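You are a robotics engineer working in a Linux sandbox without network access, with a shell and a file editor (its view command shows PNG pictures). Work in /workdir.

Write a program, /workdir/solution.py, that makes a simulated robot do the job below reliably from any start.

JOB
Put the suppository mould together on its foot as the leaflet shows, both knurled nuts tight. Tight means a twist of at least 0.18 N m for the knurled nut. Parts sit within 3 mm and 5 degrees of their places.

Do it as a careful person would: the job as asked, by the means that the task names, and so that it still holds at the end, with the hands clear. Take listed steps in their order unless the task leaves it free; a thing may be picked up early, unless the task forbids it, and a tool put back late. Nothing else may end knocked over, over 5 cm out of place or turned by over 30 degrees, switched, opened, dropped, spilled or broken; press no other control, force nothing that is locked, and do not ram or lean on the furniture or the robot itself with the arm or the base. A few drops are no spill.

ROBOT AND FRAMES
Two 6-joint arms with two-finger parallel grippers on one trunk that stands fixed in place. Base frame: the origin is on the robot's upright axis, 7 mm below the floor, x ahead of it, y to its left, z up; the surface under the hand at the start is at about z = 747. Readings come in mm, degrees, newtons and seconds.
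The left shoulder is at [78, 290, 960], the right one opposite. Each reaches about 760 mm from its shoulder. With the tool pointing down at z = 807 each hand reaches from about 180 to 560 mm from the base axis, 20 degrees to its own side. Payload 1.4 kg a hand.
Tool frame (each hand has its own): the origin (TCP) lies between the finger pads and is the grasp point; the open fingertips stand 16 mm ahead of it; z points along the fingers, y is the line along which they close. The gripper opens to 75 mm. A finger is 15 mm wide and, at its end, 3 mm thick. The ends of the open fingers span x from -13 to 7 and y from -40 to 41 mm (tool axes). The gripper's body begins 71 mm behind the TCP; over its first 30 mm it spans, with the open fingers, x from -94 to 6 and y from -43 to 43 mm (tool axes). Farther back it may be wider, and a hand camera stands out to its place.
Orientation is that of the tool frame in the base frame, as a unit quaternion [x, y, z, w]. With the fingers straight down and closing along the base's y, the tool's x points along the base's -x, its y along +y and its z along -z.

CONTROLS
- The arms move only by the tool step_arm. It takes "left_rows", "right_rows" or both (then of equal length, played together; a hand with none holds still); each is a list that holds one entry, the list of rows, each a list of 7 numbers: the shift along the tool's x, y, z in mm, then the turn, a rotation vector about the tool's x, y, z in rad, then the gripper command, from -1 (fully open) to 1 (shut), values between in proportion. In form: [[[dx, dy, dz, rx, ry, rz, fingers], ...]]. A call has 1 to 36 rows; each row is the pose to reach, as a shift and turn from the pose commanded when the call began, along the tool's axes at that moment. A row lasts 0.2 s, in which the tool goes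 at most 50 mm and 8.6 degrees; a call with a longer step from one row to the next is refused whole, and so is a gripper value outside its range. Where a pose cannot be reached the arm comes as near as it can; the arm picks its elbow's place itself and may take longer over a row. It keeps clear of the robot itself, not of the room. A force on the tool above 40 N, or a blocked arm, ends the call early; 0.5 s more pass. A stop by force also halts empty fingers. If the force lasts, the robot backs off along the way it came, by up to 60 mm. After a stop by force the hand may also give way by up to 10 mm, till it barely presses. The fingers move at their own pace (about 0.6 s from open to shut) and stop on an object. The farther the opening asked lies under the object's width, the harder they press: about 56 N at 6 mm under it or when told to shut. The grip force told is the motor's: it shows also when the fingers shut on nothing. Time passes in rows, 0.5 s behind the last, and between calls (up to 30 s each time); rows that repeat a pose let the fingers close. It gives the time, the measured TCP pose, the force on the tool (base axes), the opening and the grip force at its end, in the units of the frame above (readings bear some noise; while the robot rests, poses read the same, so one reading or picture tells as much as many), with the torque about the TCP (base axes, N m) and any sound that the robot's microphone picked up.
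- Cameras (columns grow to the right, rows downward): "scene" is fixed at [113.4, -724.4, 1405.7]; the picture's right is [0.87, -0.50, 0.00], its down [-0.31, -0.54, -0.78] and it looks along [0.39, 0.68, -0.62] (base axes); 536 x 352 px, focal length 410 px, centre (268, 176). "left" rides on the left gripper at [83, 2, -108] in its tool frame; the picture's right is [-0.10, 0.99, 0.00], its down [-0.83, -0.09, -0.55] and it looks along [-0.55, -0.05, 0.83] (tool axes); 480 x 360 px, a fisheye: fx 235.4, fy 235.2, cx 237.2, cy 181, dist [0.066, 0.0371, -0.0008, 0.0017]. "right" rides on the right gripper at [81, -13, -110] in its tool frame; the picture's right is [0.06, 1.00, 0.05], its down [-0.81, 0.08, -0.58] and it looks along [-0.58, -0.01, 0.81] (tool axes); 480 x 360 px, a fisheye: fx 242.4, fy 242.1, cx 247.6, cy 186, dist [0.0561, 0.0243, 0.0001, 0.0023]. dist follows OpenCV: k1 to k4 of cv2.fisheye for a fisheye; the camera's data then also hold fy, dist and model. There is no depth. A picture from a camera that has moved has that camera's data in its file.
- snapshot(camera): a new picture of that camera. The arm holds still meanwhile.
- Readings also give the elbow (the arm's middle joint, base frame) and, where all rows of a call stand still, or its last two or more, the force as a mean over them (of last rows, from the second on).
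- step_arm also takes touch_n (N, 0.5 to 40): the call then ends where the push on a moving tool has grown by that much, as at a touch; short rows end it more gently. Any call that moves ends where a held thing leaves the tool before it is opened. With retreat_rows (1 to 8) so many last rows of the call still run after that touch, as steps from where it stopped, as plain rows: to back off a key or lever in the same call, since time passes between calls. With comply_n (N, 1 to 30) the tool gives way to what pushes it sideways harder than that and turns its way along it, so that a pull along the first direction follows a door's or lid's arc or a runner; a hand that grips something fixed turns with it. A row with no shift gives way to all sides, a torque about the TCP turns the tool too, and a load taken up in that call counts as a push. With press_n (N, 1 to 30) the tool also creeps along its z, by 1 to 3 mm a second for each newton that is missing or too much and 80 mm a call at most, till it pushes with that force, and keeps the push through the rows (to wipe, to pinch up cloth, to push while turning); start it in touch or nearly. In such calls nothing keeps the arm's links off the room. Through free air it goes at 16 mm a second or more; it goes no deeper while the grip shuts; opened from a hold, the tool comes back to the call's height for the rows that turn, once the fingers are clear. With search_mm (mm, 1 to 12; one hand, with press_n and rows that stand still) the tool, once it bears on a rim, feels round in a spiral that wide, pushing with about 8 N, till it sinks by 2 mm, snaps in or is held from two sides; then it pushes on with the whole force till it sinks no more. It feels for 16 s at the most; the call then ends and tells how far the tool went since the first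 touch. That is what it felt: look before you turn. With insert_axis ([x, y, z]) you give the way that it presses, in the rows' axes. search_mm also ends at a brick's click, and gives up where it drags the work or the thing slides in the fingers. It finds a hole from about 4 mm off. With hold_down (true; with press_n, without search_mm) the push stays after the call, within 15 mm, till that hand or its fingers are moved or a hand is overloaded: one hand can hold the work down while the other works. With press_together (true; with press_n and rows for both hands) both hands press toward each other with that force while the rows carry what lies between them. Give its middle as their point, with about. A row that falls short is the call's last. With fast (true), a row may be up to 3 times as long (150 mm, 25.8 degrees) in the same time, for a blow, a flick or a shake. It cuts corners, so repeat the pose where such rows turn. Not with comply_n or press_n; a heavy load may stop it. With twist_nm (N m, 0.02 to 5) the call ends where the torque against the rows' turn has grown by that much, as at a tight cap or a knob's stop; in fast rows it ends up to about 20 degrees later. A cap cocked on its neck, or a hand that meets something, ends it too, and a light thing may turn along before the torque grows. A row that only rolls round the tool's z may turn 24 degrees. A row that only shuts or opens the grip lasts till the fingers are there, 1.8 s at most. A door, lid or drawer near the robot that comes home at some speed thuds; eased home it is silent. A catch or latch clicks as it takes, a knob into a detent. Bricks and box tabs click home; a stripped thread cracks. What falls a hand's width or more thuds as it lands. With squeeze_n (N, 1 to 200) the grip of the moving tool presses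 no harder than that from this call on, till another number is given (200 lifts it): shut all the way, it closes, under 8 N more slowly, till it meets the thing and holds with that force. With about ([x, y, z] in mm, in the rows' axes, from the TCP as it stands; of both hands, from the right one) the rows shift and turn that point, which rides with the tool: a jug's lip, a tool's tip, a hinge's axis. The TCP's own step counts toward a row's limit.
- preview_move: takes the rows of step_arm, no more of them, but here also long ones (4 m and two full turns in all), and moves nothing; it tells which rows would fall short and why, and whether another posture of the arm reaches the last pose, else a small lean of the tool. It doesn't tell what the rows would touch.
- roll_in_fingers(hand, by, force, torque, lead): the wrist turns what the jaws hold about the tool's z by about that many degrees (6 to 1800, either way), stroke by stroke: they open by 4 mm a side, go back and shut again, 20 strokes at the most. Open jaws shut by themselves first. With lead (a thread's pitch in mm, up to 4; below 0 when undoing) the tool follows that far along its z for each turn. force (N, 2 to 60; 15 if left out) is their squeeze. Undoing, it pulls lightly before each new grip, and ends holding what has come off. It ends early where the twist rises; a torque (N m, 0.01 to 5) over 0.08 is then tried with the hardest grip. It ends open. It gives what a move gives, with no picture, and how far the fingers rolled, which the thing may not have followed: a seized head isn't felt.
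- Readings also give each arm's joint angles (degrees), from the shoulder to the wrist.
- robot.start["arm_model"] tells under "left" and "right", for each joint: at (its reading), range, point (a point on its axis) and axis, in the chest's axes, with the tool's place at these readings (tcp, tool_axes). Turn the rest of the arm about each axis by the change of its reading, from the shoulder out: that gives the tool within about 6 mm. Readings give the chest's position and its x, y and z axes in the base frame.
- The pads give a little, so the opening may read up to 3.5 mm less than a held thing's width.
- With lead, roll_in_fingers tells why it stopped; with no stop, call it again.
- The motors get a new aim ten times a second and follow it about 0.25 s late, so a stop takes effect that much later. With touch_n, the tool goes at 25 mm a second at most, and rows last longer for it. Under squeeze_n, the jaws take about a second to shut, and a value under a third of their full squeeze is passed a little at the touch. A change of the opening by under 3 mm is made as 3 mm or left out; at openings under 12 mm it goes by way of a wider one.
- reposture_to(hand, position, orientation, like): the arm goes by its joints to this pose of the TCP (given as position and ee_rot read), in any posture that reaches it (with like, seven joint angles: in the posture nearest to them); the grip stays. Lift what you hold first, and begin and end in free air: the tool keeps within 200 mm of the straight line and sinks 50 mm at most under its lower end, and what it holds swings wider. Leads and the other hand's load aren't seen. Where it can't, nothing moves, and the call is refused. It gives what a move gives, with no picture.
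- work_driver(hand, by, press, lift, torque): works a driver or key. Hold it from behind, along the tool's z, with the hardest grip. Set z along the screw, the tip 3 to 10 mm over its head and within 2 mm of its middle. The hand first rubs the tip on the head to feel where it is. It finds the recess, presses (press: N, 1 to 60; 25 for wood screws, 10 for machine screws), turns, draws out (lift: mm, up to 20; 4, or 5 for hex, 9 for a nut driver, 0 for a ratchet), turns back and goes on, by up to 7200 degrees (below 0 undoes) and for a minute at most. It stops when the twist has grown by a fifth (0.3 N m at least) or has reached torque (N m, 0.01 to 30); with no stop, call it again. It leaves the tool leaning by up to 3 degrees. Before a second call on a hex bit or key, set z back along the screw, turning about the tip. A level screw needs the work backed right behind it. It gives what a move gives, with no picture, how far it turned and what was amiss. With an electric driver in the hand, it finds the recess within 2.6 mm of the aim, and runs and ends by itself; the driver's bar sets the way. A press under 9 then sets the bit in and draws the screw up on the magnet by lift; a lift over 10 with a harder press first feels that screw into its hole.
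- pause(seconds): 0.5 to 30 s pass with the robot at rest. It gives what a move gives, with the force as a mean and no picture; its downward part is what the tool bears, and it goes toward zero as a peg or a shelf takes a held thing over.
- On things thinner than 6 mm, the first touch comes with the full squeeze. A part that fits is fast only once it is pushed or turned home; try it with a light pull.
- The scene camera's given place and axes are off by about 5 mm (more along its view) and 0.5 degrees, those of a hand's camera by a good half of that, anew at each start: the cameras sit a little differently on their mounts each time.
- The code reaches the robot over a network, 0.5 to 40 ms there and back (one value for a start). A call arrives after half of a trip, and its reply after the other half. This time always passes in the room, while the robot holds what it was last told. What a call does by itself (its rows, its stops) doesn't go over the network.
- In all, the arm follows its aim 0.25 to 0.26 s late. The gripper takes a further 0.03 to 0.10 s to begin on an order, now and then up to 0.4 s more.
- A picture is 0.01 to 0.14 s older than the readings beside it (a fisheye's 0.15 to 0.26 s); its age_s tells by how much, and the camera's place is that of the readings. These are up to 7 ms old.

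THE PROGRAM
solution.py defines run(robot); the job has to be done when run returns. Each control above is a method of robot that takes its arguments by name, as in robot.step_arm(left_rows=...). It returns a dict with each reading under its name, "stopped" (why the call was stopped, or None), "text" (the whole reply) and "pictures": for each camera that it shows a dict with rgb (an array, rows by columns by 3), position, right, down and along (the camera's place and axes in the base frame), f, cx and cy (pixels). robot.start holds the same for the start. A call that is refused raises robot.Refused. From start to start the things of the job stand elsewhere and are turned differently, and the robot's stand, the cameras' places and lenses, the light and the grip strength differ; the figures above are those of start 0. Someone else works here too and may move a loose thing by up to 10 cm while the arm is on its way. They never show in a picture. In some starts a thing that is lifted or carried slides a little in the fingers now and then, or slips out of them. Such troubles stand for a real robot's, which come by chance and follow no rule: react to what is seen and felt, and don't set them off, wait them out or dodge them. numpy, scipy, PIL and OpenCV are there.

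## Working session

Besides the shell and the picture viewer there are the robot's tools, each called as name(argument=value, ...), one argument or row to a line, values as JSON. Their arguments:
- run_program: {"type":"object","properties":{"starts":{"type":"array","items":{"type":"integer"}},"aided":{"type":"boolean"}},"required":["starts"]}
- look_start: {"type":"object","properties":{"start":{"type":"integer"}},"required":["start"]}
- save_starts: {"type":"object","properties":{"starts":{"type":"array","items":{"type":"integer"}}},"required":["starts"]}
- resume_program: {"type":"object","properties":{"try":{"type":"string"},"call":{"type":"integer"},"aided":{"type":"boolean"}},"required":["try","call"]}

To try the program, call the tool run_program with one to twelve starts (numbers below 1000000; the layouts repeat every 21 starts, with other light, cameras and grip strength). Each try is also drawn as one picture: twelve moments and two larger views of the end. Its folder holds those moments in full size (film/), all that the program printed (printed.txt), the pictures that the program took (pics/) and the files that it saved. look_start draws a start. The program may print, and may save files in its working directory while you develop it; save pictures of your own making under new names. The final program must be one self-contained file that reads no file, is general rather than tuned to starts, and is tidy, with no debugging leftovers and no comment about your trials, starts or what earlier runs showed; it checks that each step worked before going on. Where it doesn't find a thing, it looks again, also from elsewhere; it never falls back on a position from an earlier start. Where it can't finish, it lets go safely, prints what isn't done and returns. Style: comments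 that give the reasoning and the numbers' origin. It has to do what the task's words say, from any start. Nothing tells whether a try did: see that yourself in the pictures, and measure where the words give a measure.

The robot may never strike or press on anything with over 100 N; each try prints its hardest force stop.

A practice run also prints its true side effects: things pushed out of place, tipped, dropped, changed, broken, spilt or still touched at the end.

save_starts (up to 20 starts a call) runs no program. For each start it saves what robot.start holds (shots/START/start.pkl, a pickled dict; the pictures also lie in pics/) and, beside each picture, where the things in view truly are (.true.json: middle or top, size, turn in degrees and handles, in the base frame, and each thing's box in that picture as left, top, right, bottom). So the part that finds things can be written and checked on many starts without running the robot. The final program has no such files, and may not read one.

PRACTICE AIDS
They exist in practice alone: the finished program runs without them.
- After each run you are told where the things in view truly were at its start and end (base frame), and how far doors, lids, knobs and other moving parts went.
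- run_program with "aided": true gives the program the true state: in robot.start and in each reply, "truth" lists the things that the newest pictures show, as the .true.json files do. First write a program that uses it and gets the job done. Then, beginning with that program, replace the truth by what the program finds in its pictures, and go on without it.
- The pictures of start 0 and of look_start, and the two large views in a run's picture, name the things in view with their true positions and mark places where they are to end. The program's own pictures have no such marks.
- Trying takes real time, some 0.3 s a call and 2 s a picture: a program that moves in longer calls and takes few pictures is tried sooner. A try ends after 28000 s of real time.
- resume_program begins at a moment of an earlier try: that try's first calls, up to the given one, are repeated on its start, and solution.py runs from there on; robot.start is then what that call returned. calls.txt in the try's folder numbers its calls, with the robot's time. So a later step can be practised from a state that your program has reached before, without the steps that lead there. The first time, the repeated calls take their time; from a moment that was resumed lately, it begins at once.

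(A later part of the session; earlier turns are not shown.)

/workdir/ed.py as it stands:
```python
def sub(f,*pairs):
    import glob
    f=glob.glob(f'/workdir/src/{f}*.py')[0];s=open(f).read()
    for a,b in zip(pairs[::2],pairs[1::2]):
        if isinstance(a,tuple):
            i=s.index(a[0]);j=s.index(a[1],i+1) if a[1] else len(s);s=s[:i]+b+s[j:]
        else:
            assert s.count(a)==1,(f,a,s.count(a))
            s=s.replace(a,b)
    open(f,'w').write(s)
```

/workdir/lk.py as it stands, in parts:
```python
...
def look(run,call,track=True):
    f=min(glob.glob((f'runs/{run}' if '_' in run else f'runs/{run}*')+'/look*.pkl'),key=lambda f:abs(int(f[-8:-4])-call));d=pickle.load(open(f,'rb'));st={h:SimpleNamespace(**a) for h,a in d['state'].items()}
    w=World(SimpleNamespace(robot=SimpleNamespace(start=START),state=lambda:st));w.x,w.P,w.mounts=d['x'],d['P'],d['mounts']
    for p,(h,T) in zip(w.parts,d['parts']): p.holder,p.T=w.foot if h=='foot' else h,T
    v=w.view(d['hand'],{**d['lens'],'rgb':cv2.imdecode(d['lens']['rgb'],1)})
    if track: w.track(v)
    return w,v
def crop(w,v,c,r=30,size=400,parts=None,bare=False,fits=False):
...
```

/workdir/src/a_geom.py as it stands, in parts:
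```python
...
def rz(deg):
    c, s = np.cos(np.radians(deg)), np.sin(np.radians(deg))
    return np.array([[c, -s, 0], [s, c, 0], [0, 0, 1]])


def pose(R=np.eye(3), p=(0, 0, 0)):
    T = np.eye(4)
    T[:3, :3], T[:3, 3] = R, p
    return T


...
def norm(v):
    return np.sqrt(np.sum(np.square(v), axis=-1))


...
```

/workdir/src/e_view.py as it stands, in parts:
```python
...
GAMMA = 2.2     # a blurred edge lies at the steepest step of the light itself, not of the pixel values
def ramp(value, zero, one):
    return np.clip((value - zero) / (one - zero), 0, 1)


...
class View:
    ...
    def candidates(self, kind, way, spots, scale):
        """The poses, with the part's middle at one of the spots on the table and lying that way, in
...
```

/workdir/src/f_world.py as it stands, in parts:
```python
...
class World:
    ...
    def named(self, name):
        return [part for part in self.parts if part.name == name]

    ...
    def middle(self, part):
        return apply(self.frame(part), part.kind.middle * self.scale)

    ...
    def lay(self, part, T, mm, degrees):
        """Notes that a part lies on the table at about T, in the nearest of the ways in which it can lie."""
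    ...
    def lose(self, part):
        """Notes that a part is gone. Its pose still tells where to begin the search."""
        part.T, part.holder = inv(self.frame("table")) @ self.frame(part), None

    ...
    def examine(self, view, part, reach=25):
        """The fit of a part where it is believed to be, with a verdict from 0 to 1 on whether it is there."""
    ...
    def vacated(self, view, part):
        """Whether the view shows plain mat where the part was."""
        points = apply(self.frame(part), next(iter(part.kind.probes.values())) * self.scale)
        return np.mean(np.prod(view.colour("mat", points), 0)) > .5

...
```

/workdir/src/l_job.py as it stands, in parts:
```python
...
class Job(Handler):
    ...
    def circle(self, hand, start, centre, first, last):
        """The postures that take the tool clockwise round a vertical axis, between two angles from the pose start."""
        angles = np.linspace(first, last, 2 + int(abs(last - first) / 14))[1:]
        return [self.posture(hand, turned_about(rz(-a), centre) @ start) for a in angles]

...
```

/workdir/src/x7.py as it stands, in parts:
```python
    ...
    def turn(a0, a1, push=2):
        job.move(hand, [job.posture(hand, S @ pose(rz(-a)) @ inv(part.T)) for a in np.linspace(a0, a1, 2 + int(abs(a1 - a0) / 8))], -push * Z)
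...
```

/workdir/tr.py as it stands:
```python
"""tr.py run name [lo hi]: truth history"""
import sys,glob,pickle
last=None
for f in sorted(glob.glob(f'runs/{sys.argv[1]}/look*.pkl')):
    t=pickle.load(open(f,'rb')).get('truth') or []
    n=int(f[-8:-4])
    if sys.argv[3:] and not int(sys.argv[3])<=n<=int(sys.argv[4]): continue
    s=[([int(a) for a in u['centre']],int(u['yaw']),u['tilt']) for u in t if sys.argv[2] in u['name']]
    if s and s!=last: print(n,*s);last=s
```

View /workdir/v/m.png

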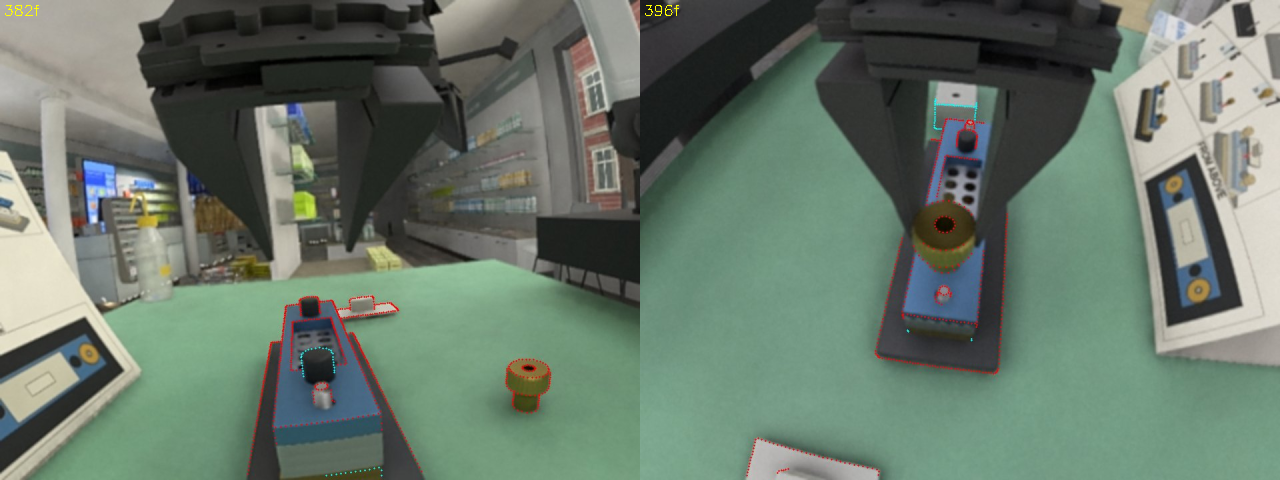

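```bash
cd /workdir && export OMP_NUM_THREADS=1 OPENBLAS_NUM_THREADS=1 && cat > ls.py <<'E'
"""ls.py run lo hi [cols] [scale]: montage of the overlays"""
import sys,glob,cv2,numpy as np
a=sys.argv;fs=[f for f in sorted(glob.glob(f'runs/{a[1]}/look*.jpg')) if int(a[2])<=int(f[-8:-4])<=int(a[3])]
cols=int(a[4]) if a[4:] else 3;k=float(a[5]) if a[5:] else 1.35/cols
ims=[]
for f in fs:
    im=cv2.resize(cv2.imread(f),None,fx=k,fy=k,interpolation=cv2.INTER_AREA);cv2.putText(im,f[-8:-4],(3,15),0,.5,(0,255,255));ims.append(im)
while len(ims)%cols: ims.append(ims[0]*0)
cv2.imwrite('v/m.png',np.vstack([np.hstack(ims[i:i+cols]) for i in range(0,len(ims),cols)]))
E
python3 ls.py 033_start0 44 57; grep -vE "settle" runs/033_start0/notes.txt | cut -c1-150 | awk '$1>=44' | grep -v "look . $" | head -70
```

```text
44   look r !pin :0.68/1.0/1.1 !nut:0.00/1.0/0.0
44 MISHAP the nut is not where it was
46 [111] CHECKPOINT tip plate
46 seek nut [ 431.52 -182.06   -0.04]
86   look l !guid:0.71/1.0/0.3
90 seek guide pin [ 455.19 -360.19    3.23]
93   found [ 457.37 -360.43    3.22] 0
93 [215] CHECKPOINT tip plate
93 seek nut [466.28 255.87   7.67]
117   found [488.89 -85.81  13.38] 1
117 [264] CHECKPOINT tip plate
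117 pick right nut 10 0
120   look r foot:0.86/0.7/1.7 !nut:0.71/1.0/1.1 guid:0.88/1.0/1.5
120 MISHAP the nut is not where it was
122   look r foot:0.92/0.7/1.7 nut:0.77/1.0/1.1
122 [273] CHECKPOINT tip plate
122 pick right nut 10 0
124   look r foot:0.91/0.7/1.6 nut:0.75/1.0/0.2 guid:0.86/1.0/1.0
127   look r foot:0.81/0.7/1.3 !pin :0.66/0.7/0.8 !nut:0.71/1.0/0.5 guid:0.91/1.0/0.7
127 MISHAP the nut is not where it was
129   look r foot:0.84/0.7/1.2 !nut:0.71/1.0/0.8 guid:0.87/1.0/1.2
129 [285] CHECKPOINT tip plate
129 seek nut [489.14 -87.01  13.37]
132   look r !guid:0.71/1.0/0.5
132   found [489.16 -86.21  13.37] 1
132 [291] CHECKPOINT tip plate
132 pick right nut 10 0
135   look r foot:0.88/0.7/2.3 nut:0.83/1.0/0.7 guid:0.90/1.0/1.1
137   look r foot:0.79/0.7/0.9 pin :0.73/0.6/0.5 !nut:0.72/1.0/0.8 guid:0.95/1.0/0.7
137 MISHAP the nut is not where it was
139   look r foot:0.83/0.7/0.8 nut:0.88/1.0/0.3 guid:0.85/1.0/1.0
139 [304] CHECKPOINT tip plate
139 pick right nut 10 0
141   look r foot:0.84/0.7/0.6 nut:0.78/1.0/0.2 guid:0.91/1.0/1.0
143   look r foot:0.77/0.7/0.9 !pin :0.65/0.6/0.5 !nut:0.69/1.0/0.4 guid:0.91/1.0/0.4
143 MISHAP the nut is not where it was
145   look r foot:0.89/0.7/1.2 nut:0.85/1.0/0.3 guid:0.88/1.0/0.6
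145 [313] CHECKPOINT tip plate
145 pick right nut 10 0
147   look r foot:0.84/0.7/0.9 nut:0.72/1.0/0.2 guid:0.91/1.0/0.9
149   look r foot:0.77/0.7/0.9 !pin :0.65/0.6/0.4 nut:0.72/1.0/0.3 guid:0.91/1.0/0.4
153   shut 24.80 26.60
154   look r foot:0.88/0.5/1.4 !pin :0.57/0.2/0.6 nut:0.87/0.6/1.1 guid:0.87/1.0/1.3
154   in hand [-0.73  0.16 -0.99] [ 0.07 -0.16 -0.07]
156   look r foot:0.82/0.8/0.9 nut:0.88/0.6/0.4 guid:0.90/1.0/1.0
156 set down nut [332.12 -27.   760.43]
158   look r nut:0.94/0.6/0.2
160   lower [1.29 0.42 0.78] [ 0.08 -0.37 -0.25] [0.5, 0.1, -0.7]
164   look r !nut:0.21/1.0/1.7 !nut:0.71/0.5/0.8
164 MISHAP the nut is not where it was
```

View /workdir/v/m.png

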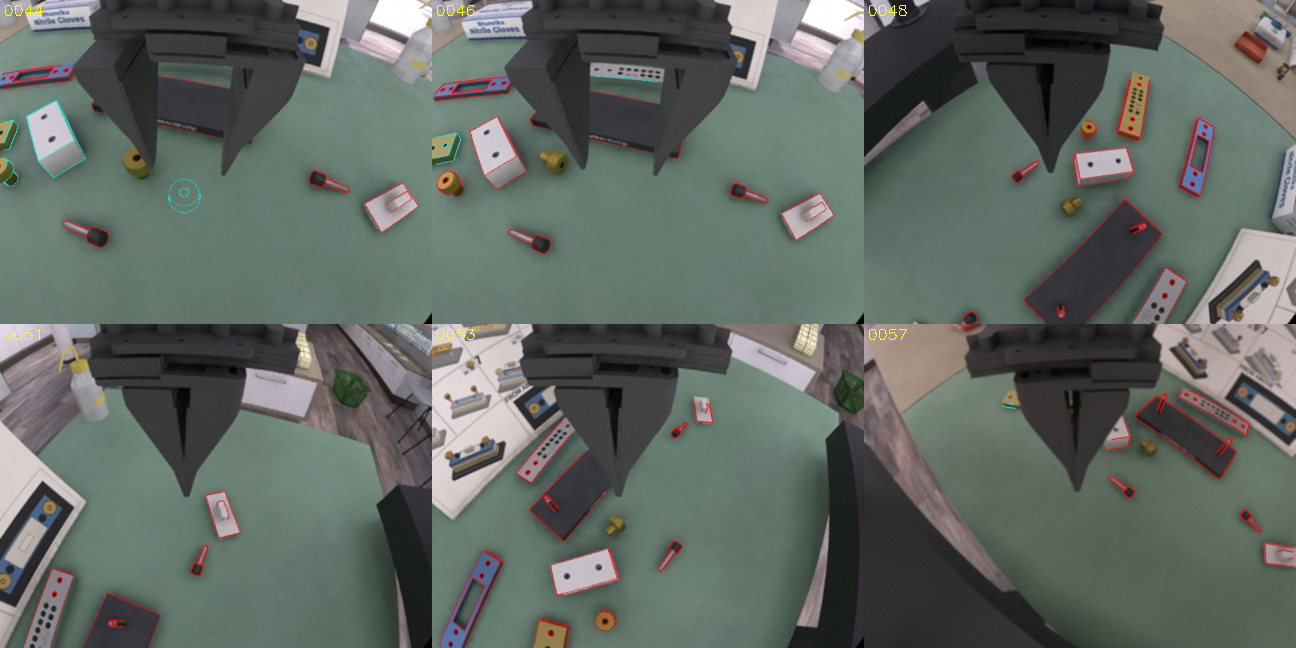

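```bash
cd /workdir && export OMP_NUM_THREADS=1 OPENBLAS_NUM_THREADS=1 && cat dev.py; cat > t12.py <<'E'
from lk import *
rows=[]
for c in (48,53,57,120,127,143,164):
    w,v=look('033_start0',c)
    n=[p for p in w.named('nut') if not p.holder or p.kind.way(p.T)][0]
    if c==164: w.lose(n)
    centre=np.array([489,-90,w.table+13]) if c<160 else np.array([332,-20,w.table+13])
    if not n.holder:
        kind=n.kind;spots=np.mgrid[130:830:3,-760:620:3,0:1].reshape(3,-1).T+w.table*Z;spots=spots[norm(spots-centre)<60];best=None
        for i,way in enumerate(kind.ways):
            for T in v.candidates(kind,way,spots,w.scale):
                w.lay(n,T,100,20);f=w.examine(v,n,8)
                print(c,i,T[:3,3].round(),f and (round(f.verdict,2),round(f.support,2),round(f.share,2),round(f.size)))
                if f and (not best or f.verdict>best.verdict): best=f
        if best: w.lay(n,best.T,1,1)
    a=crop(w,v,centre,25,180,[n]);b=crop(w,v,centre,25,180,[w.foot])
    rgb=v.lens['rgb'];v.lens['rgb']=(np.dstack([v.colours['brass'],v.colours['mat'],v.colours['dark']])*255).astype(np.uint8)
    rows.append(np.vstack([b,a,crop(w,v,centre,25,180,[w.foot])]))
cv2.imwrite('v/m.png',np.hstack(rows))
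E
python3 t12.py
```

```text
"""loads the source parts into one namespace for offline work"""
import glob,pickle,sys,os
def load(ns,upto='z'):
    for f in sorted(glob.glob('/workdir/src/[a-z]_*.py')):
        if os.path.basename(f)[0]<=upto: exec(compile(open(f).read(),f,'exec'),ns)
    ns['np'].set_printoptions(precision=2,suppress=True,linewidth=180)
48 0 [ 484. -103.  747.] (np.float64(0.41), np.float64(0.41), np.float64(1.0), 38)
48 1 [494. -86. 760.] (np.float64(0.45), np.float64(0.45), np.float64(1.0), 38)
48 2 [486. -82. 754.] (np.float64(0.39), np.float64(0.39), np.float64(1.0), 38)
48 3 [481. -97. 773.] (np.float64(0.36), np.float64(0.36), np.float64(1.0), 13)
53 0 [ 481. -103.  747.] (np.float64(0.3), np.float64(0.3), np.float64(1.0), 37)
53 1 [494. -86. 760.] (np.float64(0.48), np.float64(0.48), np.float64(1.0), 23)
53 2 [493. -86. 754.] (np.float64(0.42), np.float64(0.42), np.float64(1.0), 37)
53 3 [ 484. -103.  773.] (np.float64(0.32), np.float64(0.32), np.float64(1.0), 12)
57 1 [489. -84. 760.] (np.float64(0.54), np.float64(0.54), np.float64(1.0), 30)
57 2 [493. -83. 754.] (np.float64(0.26), np.float64(0.26), np.float64(1.0), 31)
164 0 [319. -19. 747.] (np.float64(0.36), np.float64(0.47), np.float64(1.0), 67)
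164 1 [326.  -6. 760.] (np.float64(0.24), np.float64(0.36), np.float64(1.0), 41)
164 2 [343. -29. 755.] (np.float64(0.78), np.float64(0.86), np.float64(1.0), 67)
164 3 [325. -25. 773.] (np.float64(0.25), np.float64(0.35), np.float64(1.0), 26)
```

View /workdir/v/m.png

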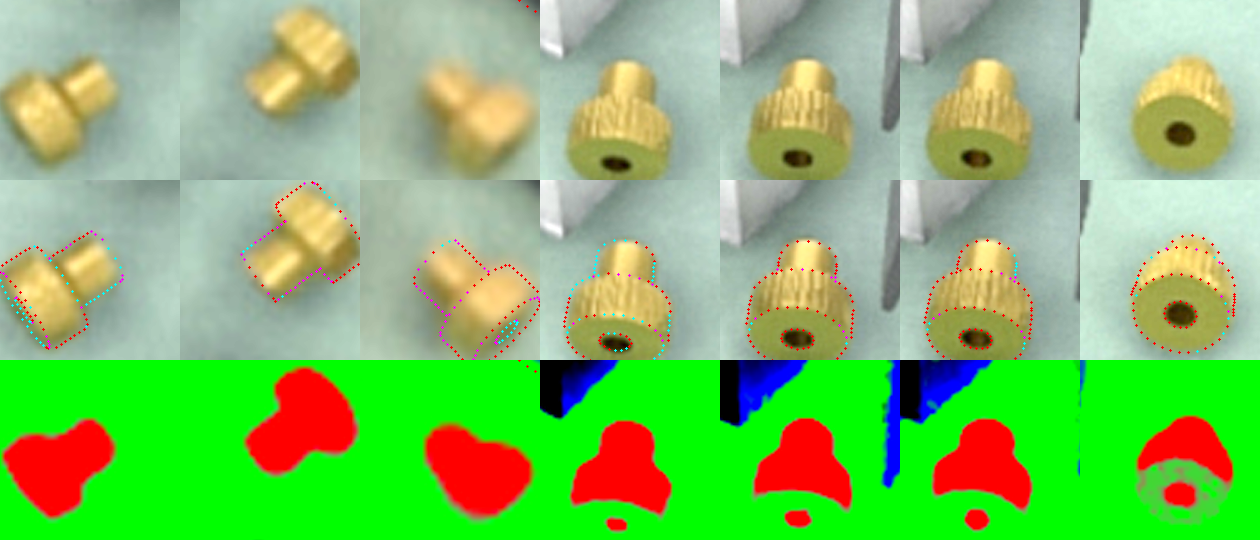

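```bash
cd /workdir && export OMP_NUM_THREADS=1 OPENBLAS_NUM_THREADS=1 && cat > t13.py <<'E'
from lk import *
rows=[]
def image(v,k):
    l=(v.lens['rgb'].astype(np.float32)/128)**GAMMA/GAMMA;r,g,b=l.transpose(2,0,1)
    ch=[[l.mean(2),r-g,.8*(b-g)],[.3*l.mean(2),.3*(r-g),2*(b-.25*g)],[.5*l.mean(2),.5*(r-g),2*(b-.35*g)],[.4*l.mean(2),.4*(r-g),2*(b-.5*g)]][k]
    return cv2.GaussianBlur(np.dstack(ch),(0,0),.6)
for c in (48,53,57,120,127,143,164):
    w,v=look('033_start0',c)
    n=[p for p in w.named('nut') if not p.holder or p.kind.way(p.T)][0];other=[p for p in w.named('nut') if p is not n][0]
    centre=np.array([489,-90,w.table+13]) if c<160 else np.array([332,-20,w.table+13]);col=[]
    for k in range(4):
        v.image=image(v,k);vars(v).pop('edge_maps',0)
        kind=n.kind;spots=np.mgrid[130:830:3,-760:620:3,0:1].reshape(3,-1).T+w.table*Z;spots=spots[norm(spots-centre)<60];best=None;out=[]
        for i,way in enumerate(kind.ways):
            for T in v.candidates(kind,way,spots,w.scale):
                w.lay(n,T,100,20);f=w.examine(v,n,8);out.append(f'{i}:{f.verdict:.2f}')
                if f and (not best or f.verdict>best.verdict): best=f
        f=w.examine(v,other)
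        print(c,k,*out,'other',f and f'{f.verdict:.2f}')
        w.lay(n,best.T,1,1)
        if k==1:
            rgb=v.lens['rgb'];v.lens['rgb']=np.dstack([np.clip(v.image[...,2]*600+40,0,255).astype(np.uint8)]*3);rows.append(crop(w,v,centre,25,180,[n]));v.lens['rgb']=rgb
cv2.imwrite('v/m.png',np.hstack(rows))
E
python3 t13.py
```

```text
48 0 0:0.41 1:0.45 2:0.39 3:0.36 other 0.94
48 1 0:0.38 1:0.63 2:0.42 3:0.46 other 0.86
48 2 0:0.43 1:0.66 2:0.45 3:0.35 other 0.91
48 3 0:0.43 1:0.68 2:0.45 3:0.30 other 0.93
53 0 0:0.30 1:0.48 2:0.42 3:0.32 other 0.93
53 1 0:0.30 1:0.64 2:0.51 3:0.53 other 0.48
53 2 0:0.31 1:0.75 2:0.45 3:0.47 other 0.68
53 3 0:0.31 1:0.78 2:0.42 3:0.52 other 0.80
57 0 1:0.54 2:0.26 other None
57 1 1:0.49 2:0.37 other None
57 2 1:0.49 2:0.38 other None
57 3 1:0.46 2:0.39 other None
120 0 0:0.22 1:0.70 2:0.46 3:0.51 other None
120 1 0:0.21 1:0.65 2:0.48 3:0.45 other None
120 2 0:0.20 1:0.67 2:0.47 3:0.44 other None
120 3 0:0.21 1:0.68 2:0.47 3:0.43 other None
127 0 0:0.10 1:0.48 1:0.36 2:0.39 3:0.56 other None
127 1 0:0.18 1:0.41 1:0.14 2:0.37 3:0.54 other None
127 2 0:0.07 1:0.45 1:0.17 2:0.37 3:0.58 other None
127 3 0:0.07 1:0.44 1:0.12 2:0.36 3:0.60 other None
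143 0 0:0.14 1:0.46 1:0.25 2:0.49 3:0.37 other None
143 1 0:0.16 1:0.17 1:0.00 2:0.52 3:0.46 other None
143 2 0:0.05 1:0.45 1:0.11 2:0.45 3:0.50 other None
143 3 0:0.05 1:0.44 1:0.10 2:0.44 3:0.53 other None
164 0 0:0.36 1:0.24 2:0.78 3:0.25 other 0.70
164 1 0:0.40 1:0.24 2:0.73 3:0.18 other 0.64
164 2 0:0.39 1:0.22 2:0.75 3:0.22 other 0.64
164 3 0:0.37 1:0.22 2:0.75 3:0.23 other 0.69
```

View /workdir/v/m.png

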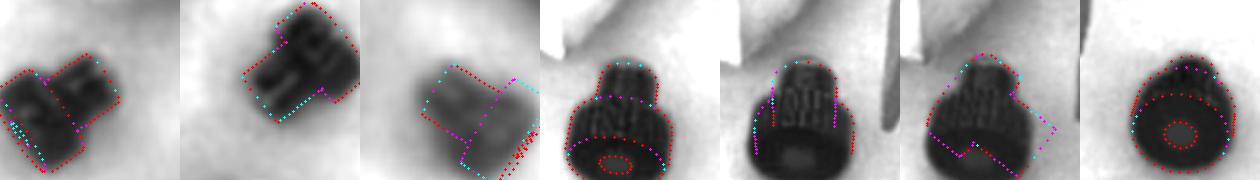

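```bash
cd /workdir && export OMP_NUM_THREADS=1 OPENBLAS_NUM_THREADS=1 && python3 tr.py 033_start15 frame; grep -vE "settle" runs/033_start15/notes.txt | cut -c1-150 | awk '$1>=40 && $1<150' | grep -v "look . $" | head -90; python3 ls.py 033_start15 133 147
```

```text
44 ([648, -10, 746], 30, 0)
126 ([647, -10, 784], 30, 0)
130 ([632, -18, 746], 30, 0)
144 ([631, -18, 783], 30, 0)
147 ([500, -293, 850], 91, 2)
149 ([501, -294, 880], 91, 2)
151 ([497, -293, 849], 91, 1)
153 ([498, -293, 878], 91, 1)
155 ([498, -292, 848], 91, 1)
157 ([498, -293, 876], 91, 1)
159 ([497, -292, 848], 91, 1)
161 ([498, -292, 878], 91, 1)
163 ([498, -292, 848], 91, 1)
42 [94] CHECKPOINT tip plate
42 pick right tip plate 20 0
44   look r tip :1.00/0.8/2.7
46   look r tip :1.00/0.8/1.7
50   shut 45.90 46.20
51   look r tip :1.00/0.8/2.0
51   in hand [-2.71  0.1  -0.76] [ 0.01 -0.74 -0.01]
53   look r tip :1.00/0.8/0.4
53 fit tip plate
56   look r tip :1.00/0.8/0.3
58   look r tip :1.00/0.8/0.2 !guid:0.62/1.0/0.3
59   lower [ 0.07 -0.24 -1.9 ] [-0.1  -0.02  0.1 ] [0.6, -0.1, -3.7]
60   lower [ 0.36 -0.55 -3.39] [-0.24  0.13  0.12] [2.6, -0.1, -2.8]
61   lower [-0.56  0.03 -8.69] [-0.3   0.37  0.07] [0.2, -0.5, -4.2]
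62   look r !foot:1.00/0.1/3.3 tip :1.00/0.8/0.4
62   engage 0 [0. 0.] [-0.8  -0.26 -8.85] 0.48
63   lower [ 1.35 -0.16 -2.08] [-0.21 -0.18  0.08] [1.4, -0.1, -2.6]
64   lower [ 1.42  0.05 -2.15] [-0.22 -0.43  0.17] [0.0, 0.0, -3.5]
65   lower [ 1.52 -0.26 -0.06] [ 0.05 -0.32  0.01] [-0.6, 0.6, -2.3]
69   look r foot:0.97/0.6/2.0 tip :1.00/0.7/1.4
69   seated [ 0.38  0.55 -0.03]
69 [177] CHECKPOINT barrel plate
69 seek guide pin [276.49 -83.63   3.61]
77   found [276.65 -83.73   3.57] 0
77 [196] CHECKPOINT barrel plate
77 pick right barrel plate 30 0
80   look r barr:1.00/0.8/1.6 !nut:0.19/1.0/1.6
82   look r barr:1.00/0.9/1.4
85   shut 45.90 46.20
86   look r barr:0.99/0.9/0.5
86   in hand [1.4  0.02 1.65] [ 0.15 -0.   -0.05]
88   look r barr:0.98/0.9/0.6
88 fit barrel plate
91   look r barr:0.99/0.9/0.7 !guid:0.02/0.5/0.8
96   look r barr:1.00/0.9/1.6
97   lower [-0.13 -0.29 -1.87] [-0.29 -0.    0.06] [-0.3, -0.3, -3.9]
98   lower [ 0.12 -1.56 -7.17] [-0.58  0.18  0.02] [1.3, -0.5, -3.3]
99   look r barr:1.00/0.9/1.4
99   engage 0 [0. 0.] [-1.8  -0.27 -7.4 ] 0.76
100   lower [-0.03 -1.05 -2.51] [-0.27 -0.01  0.08] [-1.5, 0.6, -3.6]
101   lower [ 0.22 -0.75  0.28] [-0.13 -0.08  0.03] [-0.9, 0.7, -3.7]
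105   look r foot:0.98/0.5/1.1 barr:1.00/0.7/0.9
105   seated [-0.02  0.44  0.14]
105 [282] CHECKPOINT pouring frame
105 seek nut [ 453.11 -499.04   14.93]
107   found [ 463.48 -509.2     0.  ] 0
107 [285] CHECKPOINT pouring frame
107 seek guide pin [276.68 -83.73   3.57]
111   found [275.5  -84.61   3.57] 0
111 [293] CHECKPOINT pouring frame
111 pick right pouring frame 41 0
116   look r pour:0.99/0.8/2.1
119   look r pour:0.98/0.9/2.0
123   shut 45.20 46.20
124   look r pour:0.98/0.9/1.7
124   in hand [-0.73  0.18 -0.59] [-0.05  0.03  0.02]
126   look r pour:0.89/0.9/0.7
126 fit pouring frame
127 SOUND ['heard: thud']
127 MISHAP the right arm stopped: stopped in row 7 (right hand): the held thing left the tool; the commanded pose is now the measured one
130 [325] CHECKPOINT pouring frame
130 seek pouring frame [634.31 -21.44 166.16]
133   found [633.   -24.52  -0.  ] 0
133 [330] CHECKPOINT pouring frame
133 pick right pouring frame 41 0
135   look r pour:0.99/0.8/2.5
137   look r pour:0.99/0.9/1.3
141   shut 45.20 46.20
142   look r pour:0.96/0.9/2.1
142   in hand [-1.37  0.15 -0.47] [ 0.05 -0.25  0.08]
144   look r pour:0.91/0.9/0.7
144 fit pouring frame
147   look r !foot:1.00/0.0/3.4 !barr:1.00/0.1/3.4 !pour:0.15/0.9/1.0 !guid:0.00/0.6/1.5
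147 MISHAP the pouring frame is not where it was
149   look r !barr:1.00/0.1/2.2 !pour:0.15/0.9/0.9
149 [360] CHECKPOINT pouring frame
149 fit pouring frame
```

View /workdir/v/m.png

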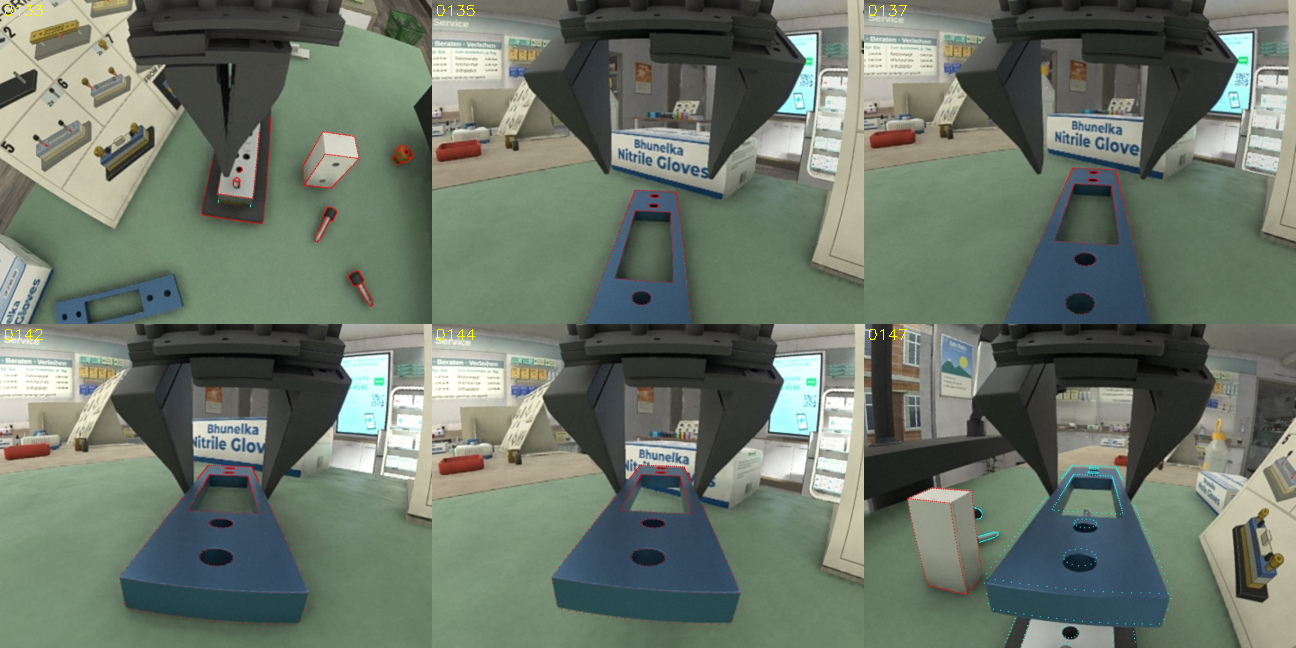

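```bash
cd /workdir && export OMP_NUM_THREADS=1 OPENBLAS_NUM_THREADS=1 && cat > t14.py <<'E'
"""all missed table parts of runs, as crops"""
from lk import *
ims=[]
for run in sys.argv[1:]:
  for f in sorted(glob.glob(f'runs/{run}/look*.pkl')):
    c=int(f[-8:-4]);w,v=look(run,c)
    for p in v.missed:
        if p.holder=='table' and w.vacated(v,p):
            im=crop(w,v,w.middle(p),max(45,p.kind.radius*1.2),160,[p],fits=True);cv2.putText(im,f'{run[-2:]} {c} {v.fits[p].verdict:.2f} {norm(w.middle(p)-v.eye):.0f}',(2,12),0,.4,(0,0,255));ims.append(im)
while len(ims)%8: ims.append(ims[0]*0)
cv2.imwrite('v/m.png',np.vstack([np.hstack(ims[i:i+8]) for i in range(0,len(ims),8)]))
E
time python3 t14.py 033_start0 033_start15 033_start7 033_start9;  grep -vE "settle" runs/033_start9/notes.txt | cut -c1-150 | awk '$1>=325 && $1<392'
```

```text
325   look r pour:1.00/0.9/1.2 !guid:0.81/0.3/0.1
328   shut 45.20 45.76
329   look r pour:0.98/0.8/2.0 !nut:0.92/0.2/0.5 guid:0.79/0.5/0.7 guid:0.93/1.0/1.5
329   in hand [0.35 0.01 1.15] [-0.01 -0.13 -0.03]
331   look r pour:0.97/0.8/0.8
331 fit pouring frame
333   look r pour:0.92/0.8/1.0
335   look r !foot:1.00/0.1/0.5 pour:0.92/0.8/0.5
336   lower [-0.2   0.82 -0.23] [ 0.15  0.1  -0.08] [-1.2, -0.8, -2.2]
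337   lower [-0.61  0.44 -5.27] [ 0.11  0.36 -0.02] [-0.2, -1.1, -0.8]
338   look r foot:1.00/0.2/1.1 pour:0.96/0.8/1.0
338   engage 0 [0. 0.] [ 0.16  0.72 -5.6 ] 0.34
339   lower [0.45 1.23 7.14] [ 0.21 -0.24 -0.13] [-1.1, -0.7, 3.4]
343   look r pour:0.97/0.8/3.8
343   seated [1.01 0.42 6.85]
343 [795] CHECKPOINT guide pin
343 pick right guide pin 10 0
345   look r !foot:0.98/0.1/0.8 !pour:1.00/0.1/1.4 nut:0.92/1.0/0.6 guid:0.95/1.0/0.3
347   look r !foot:1.00/0.1/1.2 !barr:1.00/0.0/1.1 pour:0.99/0.1/1.3 nut:0.96/1.0/0.2 guid:0.91/1.0/0.5
351   shut 15.10 16.43
352   look r !foot:0.88/0.1/0.9 !barr:1.00/0.0/0.8 !pour:0.99/0.1/1.4 nut:0.96/1.0/0.8 guid:0.91/0.4/0.9
352   in hand [-0.38  0.43  1.23] [-0.06  0.05 -0.32]
354   look r !foot:1.00/0.1/1.2 pour:1.00/0.1/1.0 nut:0.93/1.0/0.7 guid:0.91/0.5/0.7
354 set down guide pin [ 432.78 -397.86  742.57]
357   look r guid:0.96/0.5/0.5
359   lower [-0.13  0.16 -0.01] [ 0.06 -0.09  0.15] [0.4, -0.5, 0.3]
363   look r guid:0.89/1.0/0.9
363 [835] CHECKPOINT guide pin
363 pick right guide pin -30 0
366   look r guid:0.77/1.0/0.9
368   look r guid:0.73/1.0/0.3
371   shut 14.80 16.43
372   look r !guid:0.61/0.5/1.1
372   in hand [-0.35 -0.5   0.14] [0.02 0.15 0.17]
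374   look r guid:0.96/0.5/2.0
374 fit guide pin
377   look r pour:0.96/0.8/2.7 guid:0.94/0.5/0.9
381   look r !barr:0.00/0.0/1.1 pour:0.99/0.8/1.5 guid:0.90/0.5/0.6
382   lower [-0.1  -1.88 -0.66] [-0.4   0.09 -0.56] [0.3, -0.2, -0.8]
383   lower [-1.68 -0.94 -3.15] [-0.4   0.61 -0.3 ] [0.6, -0.1, 0.1]
384   lower [-1.38 -1.35 -6.86] [-0.86  0.41  0.02] [0.7, 0.3, -1.0]
385   look r !foot:1.00/0.1/1.8 !barr:0.00/0.1/2.3 !pour:0.19/0.7/2.3 guid:0.92/0.4/0.4
385   engage 0 [0. 0.] [-1.15  1.01 -6.75] 0.98
386   lower [-1.04  0.31 -4.14] [-0.19  0.45 -0.27] [1.0, -0.1, 0.6]
387   lower [-0.92 -0.18 -3.75] [-0.19  0.24 -0.32] [0.6, 0.1, -0.6]
391   look r !pour:0.04/0.8/0.3 !guid:0.83/0.3/1.8
391   seated [ 0.  0. -0.]
391 [975] CHECKPOINT guide pin
391 pick left guide pin 0 0
real	0m52.361s
user	0m51.975s
sys	0m0.279s
```

View /workdir/v/m.png

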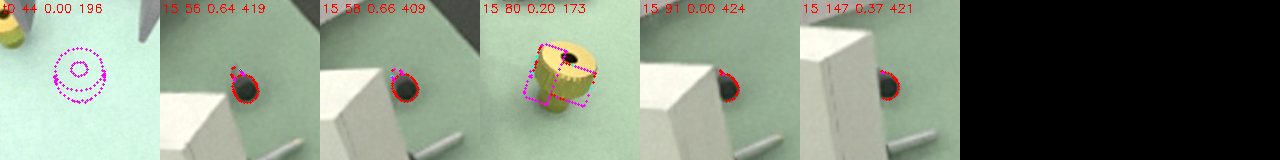

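```bash
cd /workdir && export OMP_NUM_THREADS=1 OPENBLAS_NUM_THREADS=1 && python3 - <<'E'
from ed import sub
sub('e_','''    brass, azure = ramp(red - blue, .24, .36) * ramp(red, .12, .2), ramp(blue - red, .1, .2) * ramp(blue, .12, .2)
''','''    brass = np.maximum(ramp(red - blue, .24, .36) * ramp(red, .12, .2), ramp(red - blue, .45, .6))  # olive where it mirrors the mat
    azure = ramp(blue - red, .1, .2) * ramp(blue, .12, .2)
''')
sub('c_','.circle(0, 0, 0, 8.55, -1, .6, 0.0)','.circle(0, 0, 0, 8.55, -1, .6, 0.0).circle(0, 0, 0, 4.3, -1, wall=-1)')
E
sed -i 's/for k in range(4):/for k in (0,3):/; s/if k==1:/if k==3:/' t13.py; python3 t13.py
```

```text
48 0 0:0.41 1:0.45 2:0.35 3:0.34 other 0.94
48 3 0:0.43 1:0.68 2:0.45 3:0.38 other 0.93
53 0 0:0.30 1:0.58 2:0.42 3:0.26 other 0.93
53 3 0:0.31 1:0.80 2:0.42 3:0.33 other 0.80
57 0 1:0.54 2:0.26 other None
57 3 1:0.46 2:0.39 other None
120 0 0:0.34 1:0.88 2:0.39 3:0.38 other None
120 3 0:0.31 1:0.86 2:0.38 3:0.40 other None
127 0 0:0.44 1:0.47 1:0.35 1:0.33 2:0.48 2:0.24 3:0.34 other None
127 3 0:0.42 1:0.30 1:0.00 1:0.13 2:0.47 2:0.00 3:0.41 other None
143 0 0:0.33 1:0.43 1:0.41 1:0.23 2:0.42 2:0.11 2:0.12 3:0.36 other None
143 3 0:0.35 1:0.29 1:0.00 1:0.00 2:0.40 2:0.00 2:0.05 3:0.36 other None
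164 0 0:0.49 1:0.29 2:0.87 3:0.43 other 0.88
164 3 0:0.44 1:0.28 2:0.83 3:0.27 other 0.87
```

```bash
cd /workdir && export OMP_NUM_THREADS=1 OPENBLAS_NUM_THREADS=1 && python3 - <<'E'
from ed import sub
sub('e_','''        while len(found) < kind.count + 2 and score.any():
            i = score.argmax()
            found.append(pose(turns[turn[i]], spots[spot[i]]) @ pose(way[:3, :3], base[:3, 3]))
            score[norm(spots[spot] - spots[spot[i]]) < 25] = 0
''','''        alike = .8 if kind.name == "nut" and len(turns) > 1 else -2     # a nut on its side is a blob: several turns are tried
        while len(found) < (kind.count + 2) * (3 if alike > 0 else 1) and score.any():
            i = score.argmax()
            found.append(pose(turns[turn[i]], spots[spot[i]]) @ pose(way[:3, :3], base[:3, 3]))
            score[(norm(spots[spot] - spots[spot[i]]) < 25) & (turns[turn, 0] @ turns[turn[i], 0] > alike)] = 0
''')
sub('c_','[(10, 0, 26), (-10, 0, 26), (0, 10, 26), (0, -10, 26), (5, 0, 3), (-5, 0, 3)]','[rz(a) @ (r, 0, z) for r, z in ((11.5, 27), (11.5, 19), (6, 2)) for a in range(0, 360, 60)]')
E
python3 t13.py; sed -i 's/w.examine(v,n,8)/w.examine(v,n,12)/' t13.py; python3 t13.py
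```

```text
48 0 0:0.43 1:0.45 1:0.26 1:0.33 1:0.46 1:0.30 1:0.19 2:0.38 2:0.28 2:0.41 2:0.37 2:0.19 2:0.22 3:0.32 other 0.94
48 3 0:0.46 1:0.68 1:0.43 1:0.39 1:0.67 1:0.32 1:0.26 2:0.43 2:0.43 2:0.32 2:0.36 2:0.31 2:0.20 3:0.39 other 0.93
53 0 0:0.30 1:0.59 1:0.35 1:0.61 1:0.33 1:0.40 1:0.15 1:0.15 1:0.34 2:0.41 2:0.21 2:0.51 2:0.26 2:0.35 2:0.27 2:0.30 3:0.41 other 0.93
53 3 0:0.31 1:0.74 1:0.36 1:0.77 1:0.39 1:0.46 1:0.35 1:0.46 1:0.32 2:0.41 2:0.19 2:0.47 2:0.25 2:0.33 2:0.19 2:0.58 3:0.32 other 0.80
57 0 0:0.20 1:0.55 1:0.16 1:0.29 1:0.30 1:0.24 1:0.39 1:0.21 2:0.21 2:0.28 2:0.16 2:0.15 2:0.26 2:0.16 2:0.17 2:0.12 3:0.37 other None
57 3 0:0.20 1:0.54 1:0.26 1:0.57 1:0.34 1:0.28 1:0.37 1:0.39 2:0.41 2:0.33 2:0.34 2:0.30 2:0.39 2:0.32 2:0.29 2:0.15 3:0.28 other None
120 0 0:0.30 1:0.88 1:0.40 1:0.28 1:0.58 1:0.25 1:0.29 1:0.30 1:0.29 2:0.41 2:0.19 2:0.37 2:0.40 2:0.32 2:0.29 2:0.44 2:0.26 3:0.38 other None
120 3 0:0.31 1:0.85 1:0.26 1:0.27 1:0.57 1:0.37 1:0.34 1:0.48 1:0.22 2:0.40 2:0.39 2:0.38 2:0.46 2:0.30 2:0.26 2:0.45 2:0.21 3:0.40 other None
127 0 0:0.28 1:0.47 1:0.89 1:0.36 1:0.23 1:0.19 1:0.22 1:0.34 1:0.16 1:0.25 2:0.48 2:0.25 2:0.33 2:0.56 2:0.45 2:0.33 2:0.38 2:0.26 3:0.34 other None
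127 3 0:0.33 1:0.31 1:0.88 1:0.30 1:0.27 1:0.43 1:0.88 1:0.36 1:0.41 1:0.29 2:0.47 2:0.32 2:0.36 2:0.53 2:0.44 2:0.38 2:0.37 2:0.29 3:0.41 other None
143 0 0:0.24 1:0.80 1:0.44 1:0.43 1:0.26 1:0.17 1:0.27 1:0.27 1:0.32 1:0.23 2:0.42 2:0.29 2:0.42 2:0.32 2:0.27 2:0.44 2:0.41 2:0.31 3:0.36 other None
143 3 0:0.34 1:0.82 1:0.35 1:0.31 1:0.35 1:0.20 1:0.42 1:0.42 1:0.28 1:0.26 2:0.40 2:0.36 2:0.33 2:0.35 2:0.28 2:0.40 2:0.23 2:0.39 3:0.36 other None
164 0 0:0.48 1:0.30 1:0.25 1:0.32 1:0.26 1:0.31 1:0.32 1:0.39 1:0.28 2:0.84 2:0.20 2:0.88 2:0.34 2:0.41 2:0.20 2:0.23 2:0.37 3:0.42 other 0.88
164 3 0:0.46 1:0.34 1:0.41 1:0.36 1:0.28 1:0.26 1:0.32 1:0.44 1:0.14 2:0.84 2:0.29 2:0.83 2:0.36 2:0.48 2:0.77 2:0.20 2:0.21 3:0.24 other 0.87
48 0 0:0.43 1:0.45 1:0.26 1:0.33 1:0.46 1:0.30 1:0.19 2:0.38 2:0.46 2:0.41 2:0.37 2:0.19 2:0.22 3:0.32 other 0.94
48 3 0:0.46 1:0.68 1:0.43 1:0.39 1:0.67 1:0.32 1:0.26 2:0.43 2:0.43 2:0.32 2:0.36 2:0.31 2:0.20 3:0.39 other 0.93
53 0 0:0.30 1:0.59 1:0.35 1:0.61 1:0.33 1:0.41 1:0.15 1:0.15 1:0.34 2:0.41 2:0.21 2:0.51 2:0.26 2:0.35 2:0.27 2:0.30 3:0.19 other 0.93
53 3 0:0.31 1:0.74 1:0.36 1:0.77 1:0.39 1:0.46 1:0.35 1:0.46 1:0.32 2:0.41 2:0.19 2:0.47 2:0.25 2:0.33 2:0.19 2:0.58 3:0.32 other 0.80
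57 0 0:0.20 1:0.55 1:0.16 1:0.29 1:0.30 1:0.24 1:0.39 1:0.21 2:0.21 2:0.28 2:0.16 2:0.15 2:0.26 2:0.16 2:0.17 2:0.12 3:0.37 other None
57 3 0:0.20 1:0.54 1:0.26 1:0.57 1:0.34 1:0.28 1:0.37 1:0.39 2:0.41 2:0.33 2:0.34 2:0.30 2:0.39 2:0.32 2:0.29 2:0.15 3:0.28 other None
120 0 0:0.32 1:0.88 1:0.40 1:0.28 1:0.72 1:0.25 1:0.29 1:0.29 1:0.29 2:0.41 2:0.18 2:0.37 2:0.40 2:0.32 2:0.29 2:0.44 2:0.23 3:0.38 other None
120 3 0:0.35 1:0.85 1:0.27 1:0.27 1:0.25 1:0.37 1:0.34 1:0.48 1:0.22 2:0.40 2:0.39 2:0.38 2:0.46 2:0.30 2:0.26 2:0.45 2:0.21 3:0.40 other None
127 0 0:0.30 1:0.40 1:0.89 1:0.36 1:0.23 1:0.09 1:0.79 1:0.34 1:0.23 1:0.23 2:0.48 2:0.25 2:0.40 2:0.56 2:0.45 2:0.18 2:0.48 2:0.39 3:0.34 other None
127 3 0:0.33 1:0.28 1:0.88 1:0.30 1:0.27 1:0.43 1:0.88 1:0.29 1:0.49 1:0.29 2:0.47 2:0.32 2:0.36 2:0.53 2:0.44 2:0.38 2:0.34 2:0.13 3:0.41 other None
143 0 0:0.33 1:0.80 1:0.44 1:0.43 1:0.33 1:0.82 1:0.33 1:0.22 1:0.32 1:0.35 2:0.42 2:0.29 2:0.42 2:0.33 2:0.29 2:0.30 2:0.41 2:0.31 3:0.36 other None
143 3 0:0.34 1:0.82 1:0.31 1:0.31 1:0.35 1:0.82 1:0.25 1:0.52 1:0.32 1:0.26 2:0.40 2:0.36 2:0.33 2:0.35 2:0.28 2:0.40 2:0.23 2:0.39 3:0.36 other None
164 0 0:0.24 1:0.30 1:0.26 1:0.35 1:0.26 1:0.31 1:0.32 1:0.39 1:0.19 2:0.84 2:0.20 2:0.88 2:0.34 2:0.41 2:0.59 2:0.19 2:0.37 3:0.42 other 0.88
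164 3 0:0.46 1:0.34 1:0.41 1:0.36 1:0.28 1:0.26 1:0.32 1:0.44 1:0.14 2:0.84 2:0.29 2:0.83 2:0.36 2:0.48 2:0.77 2:0.20 2:0.21 3:0.24 other 0.87
```

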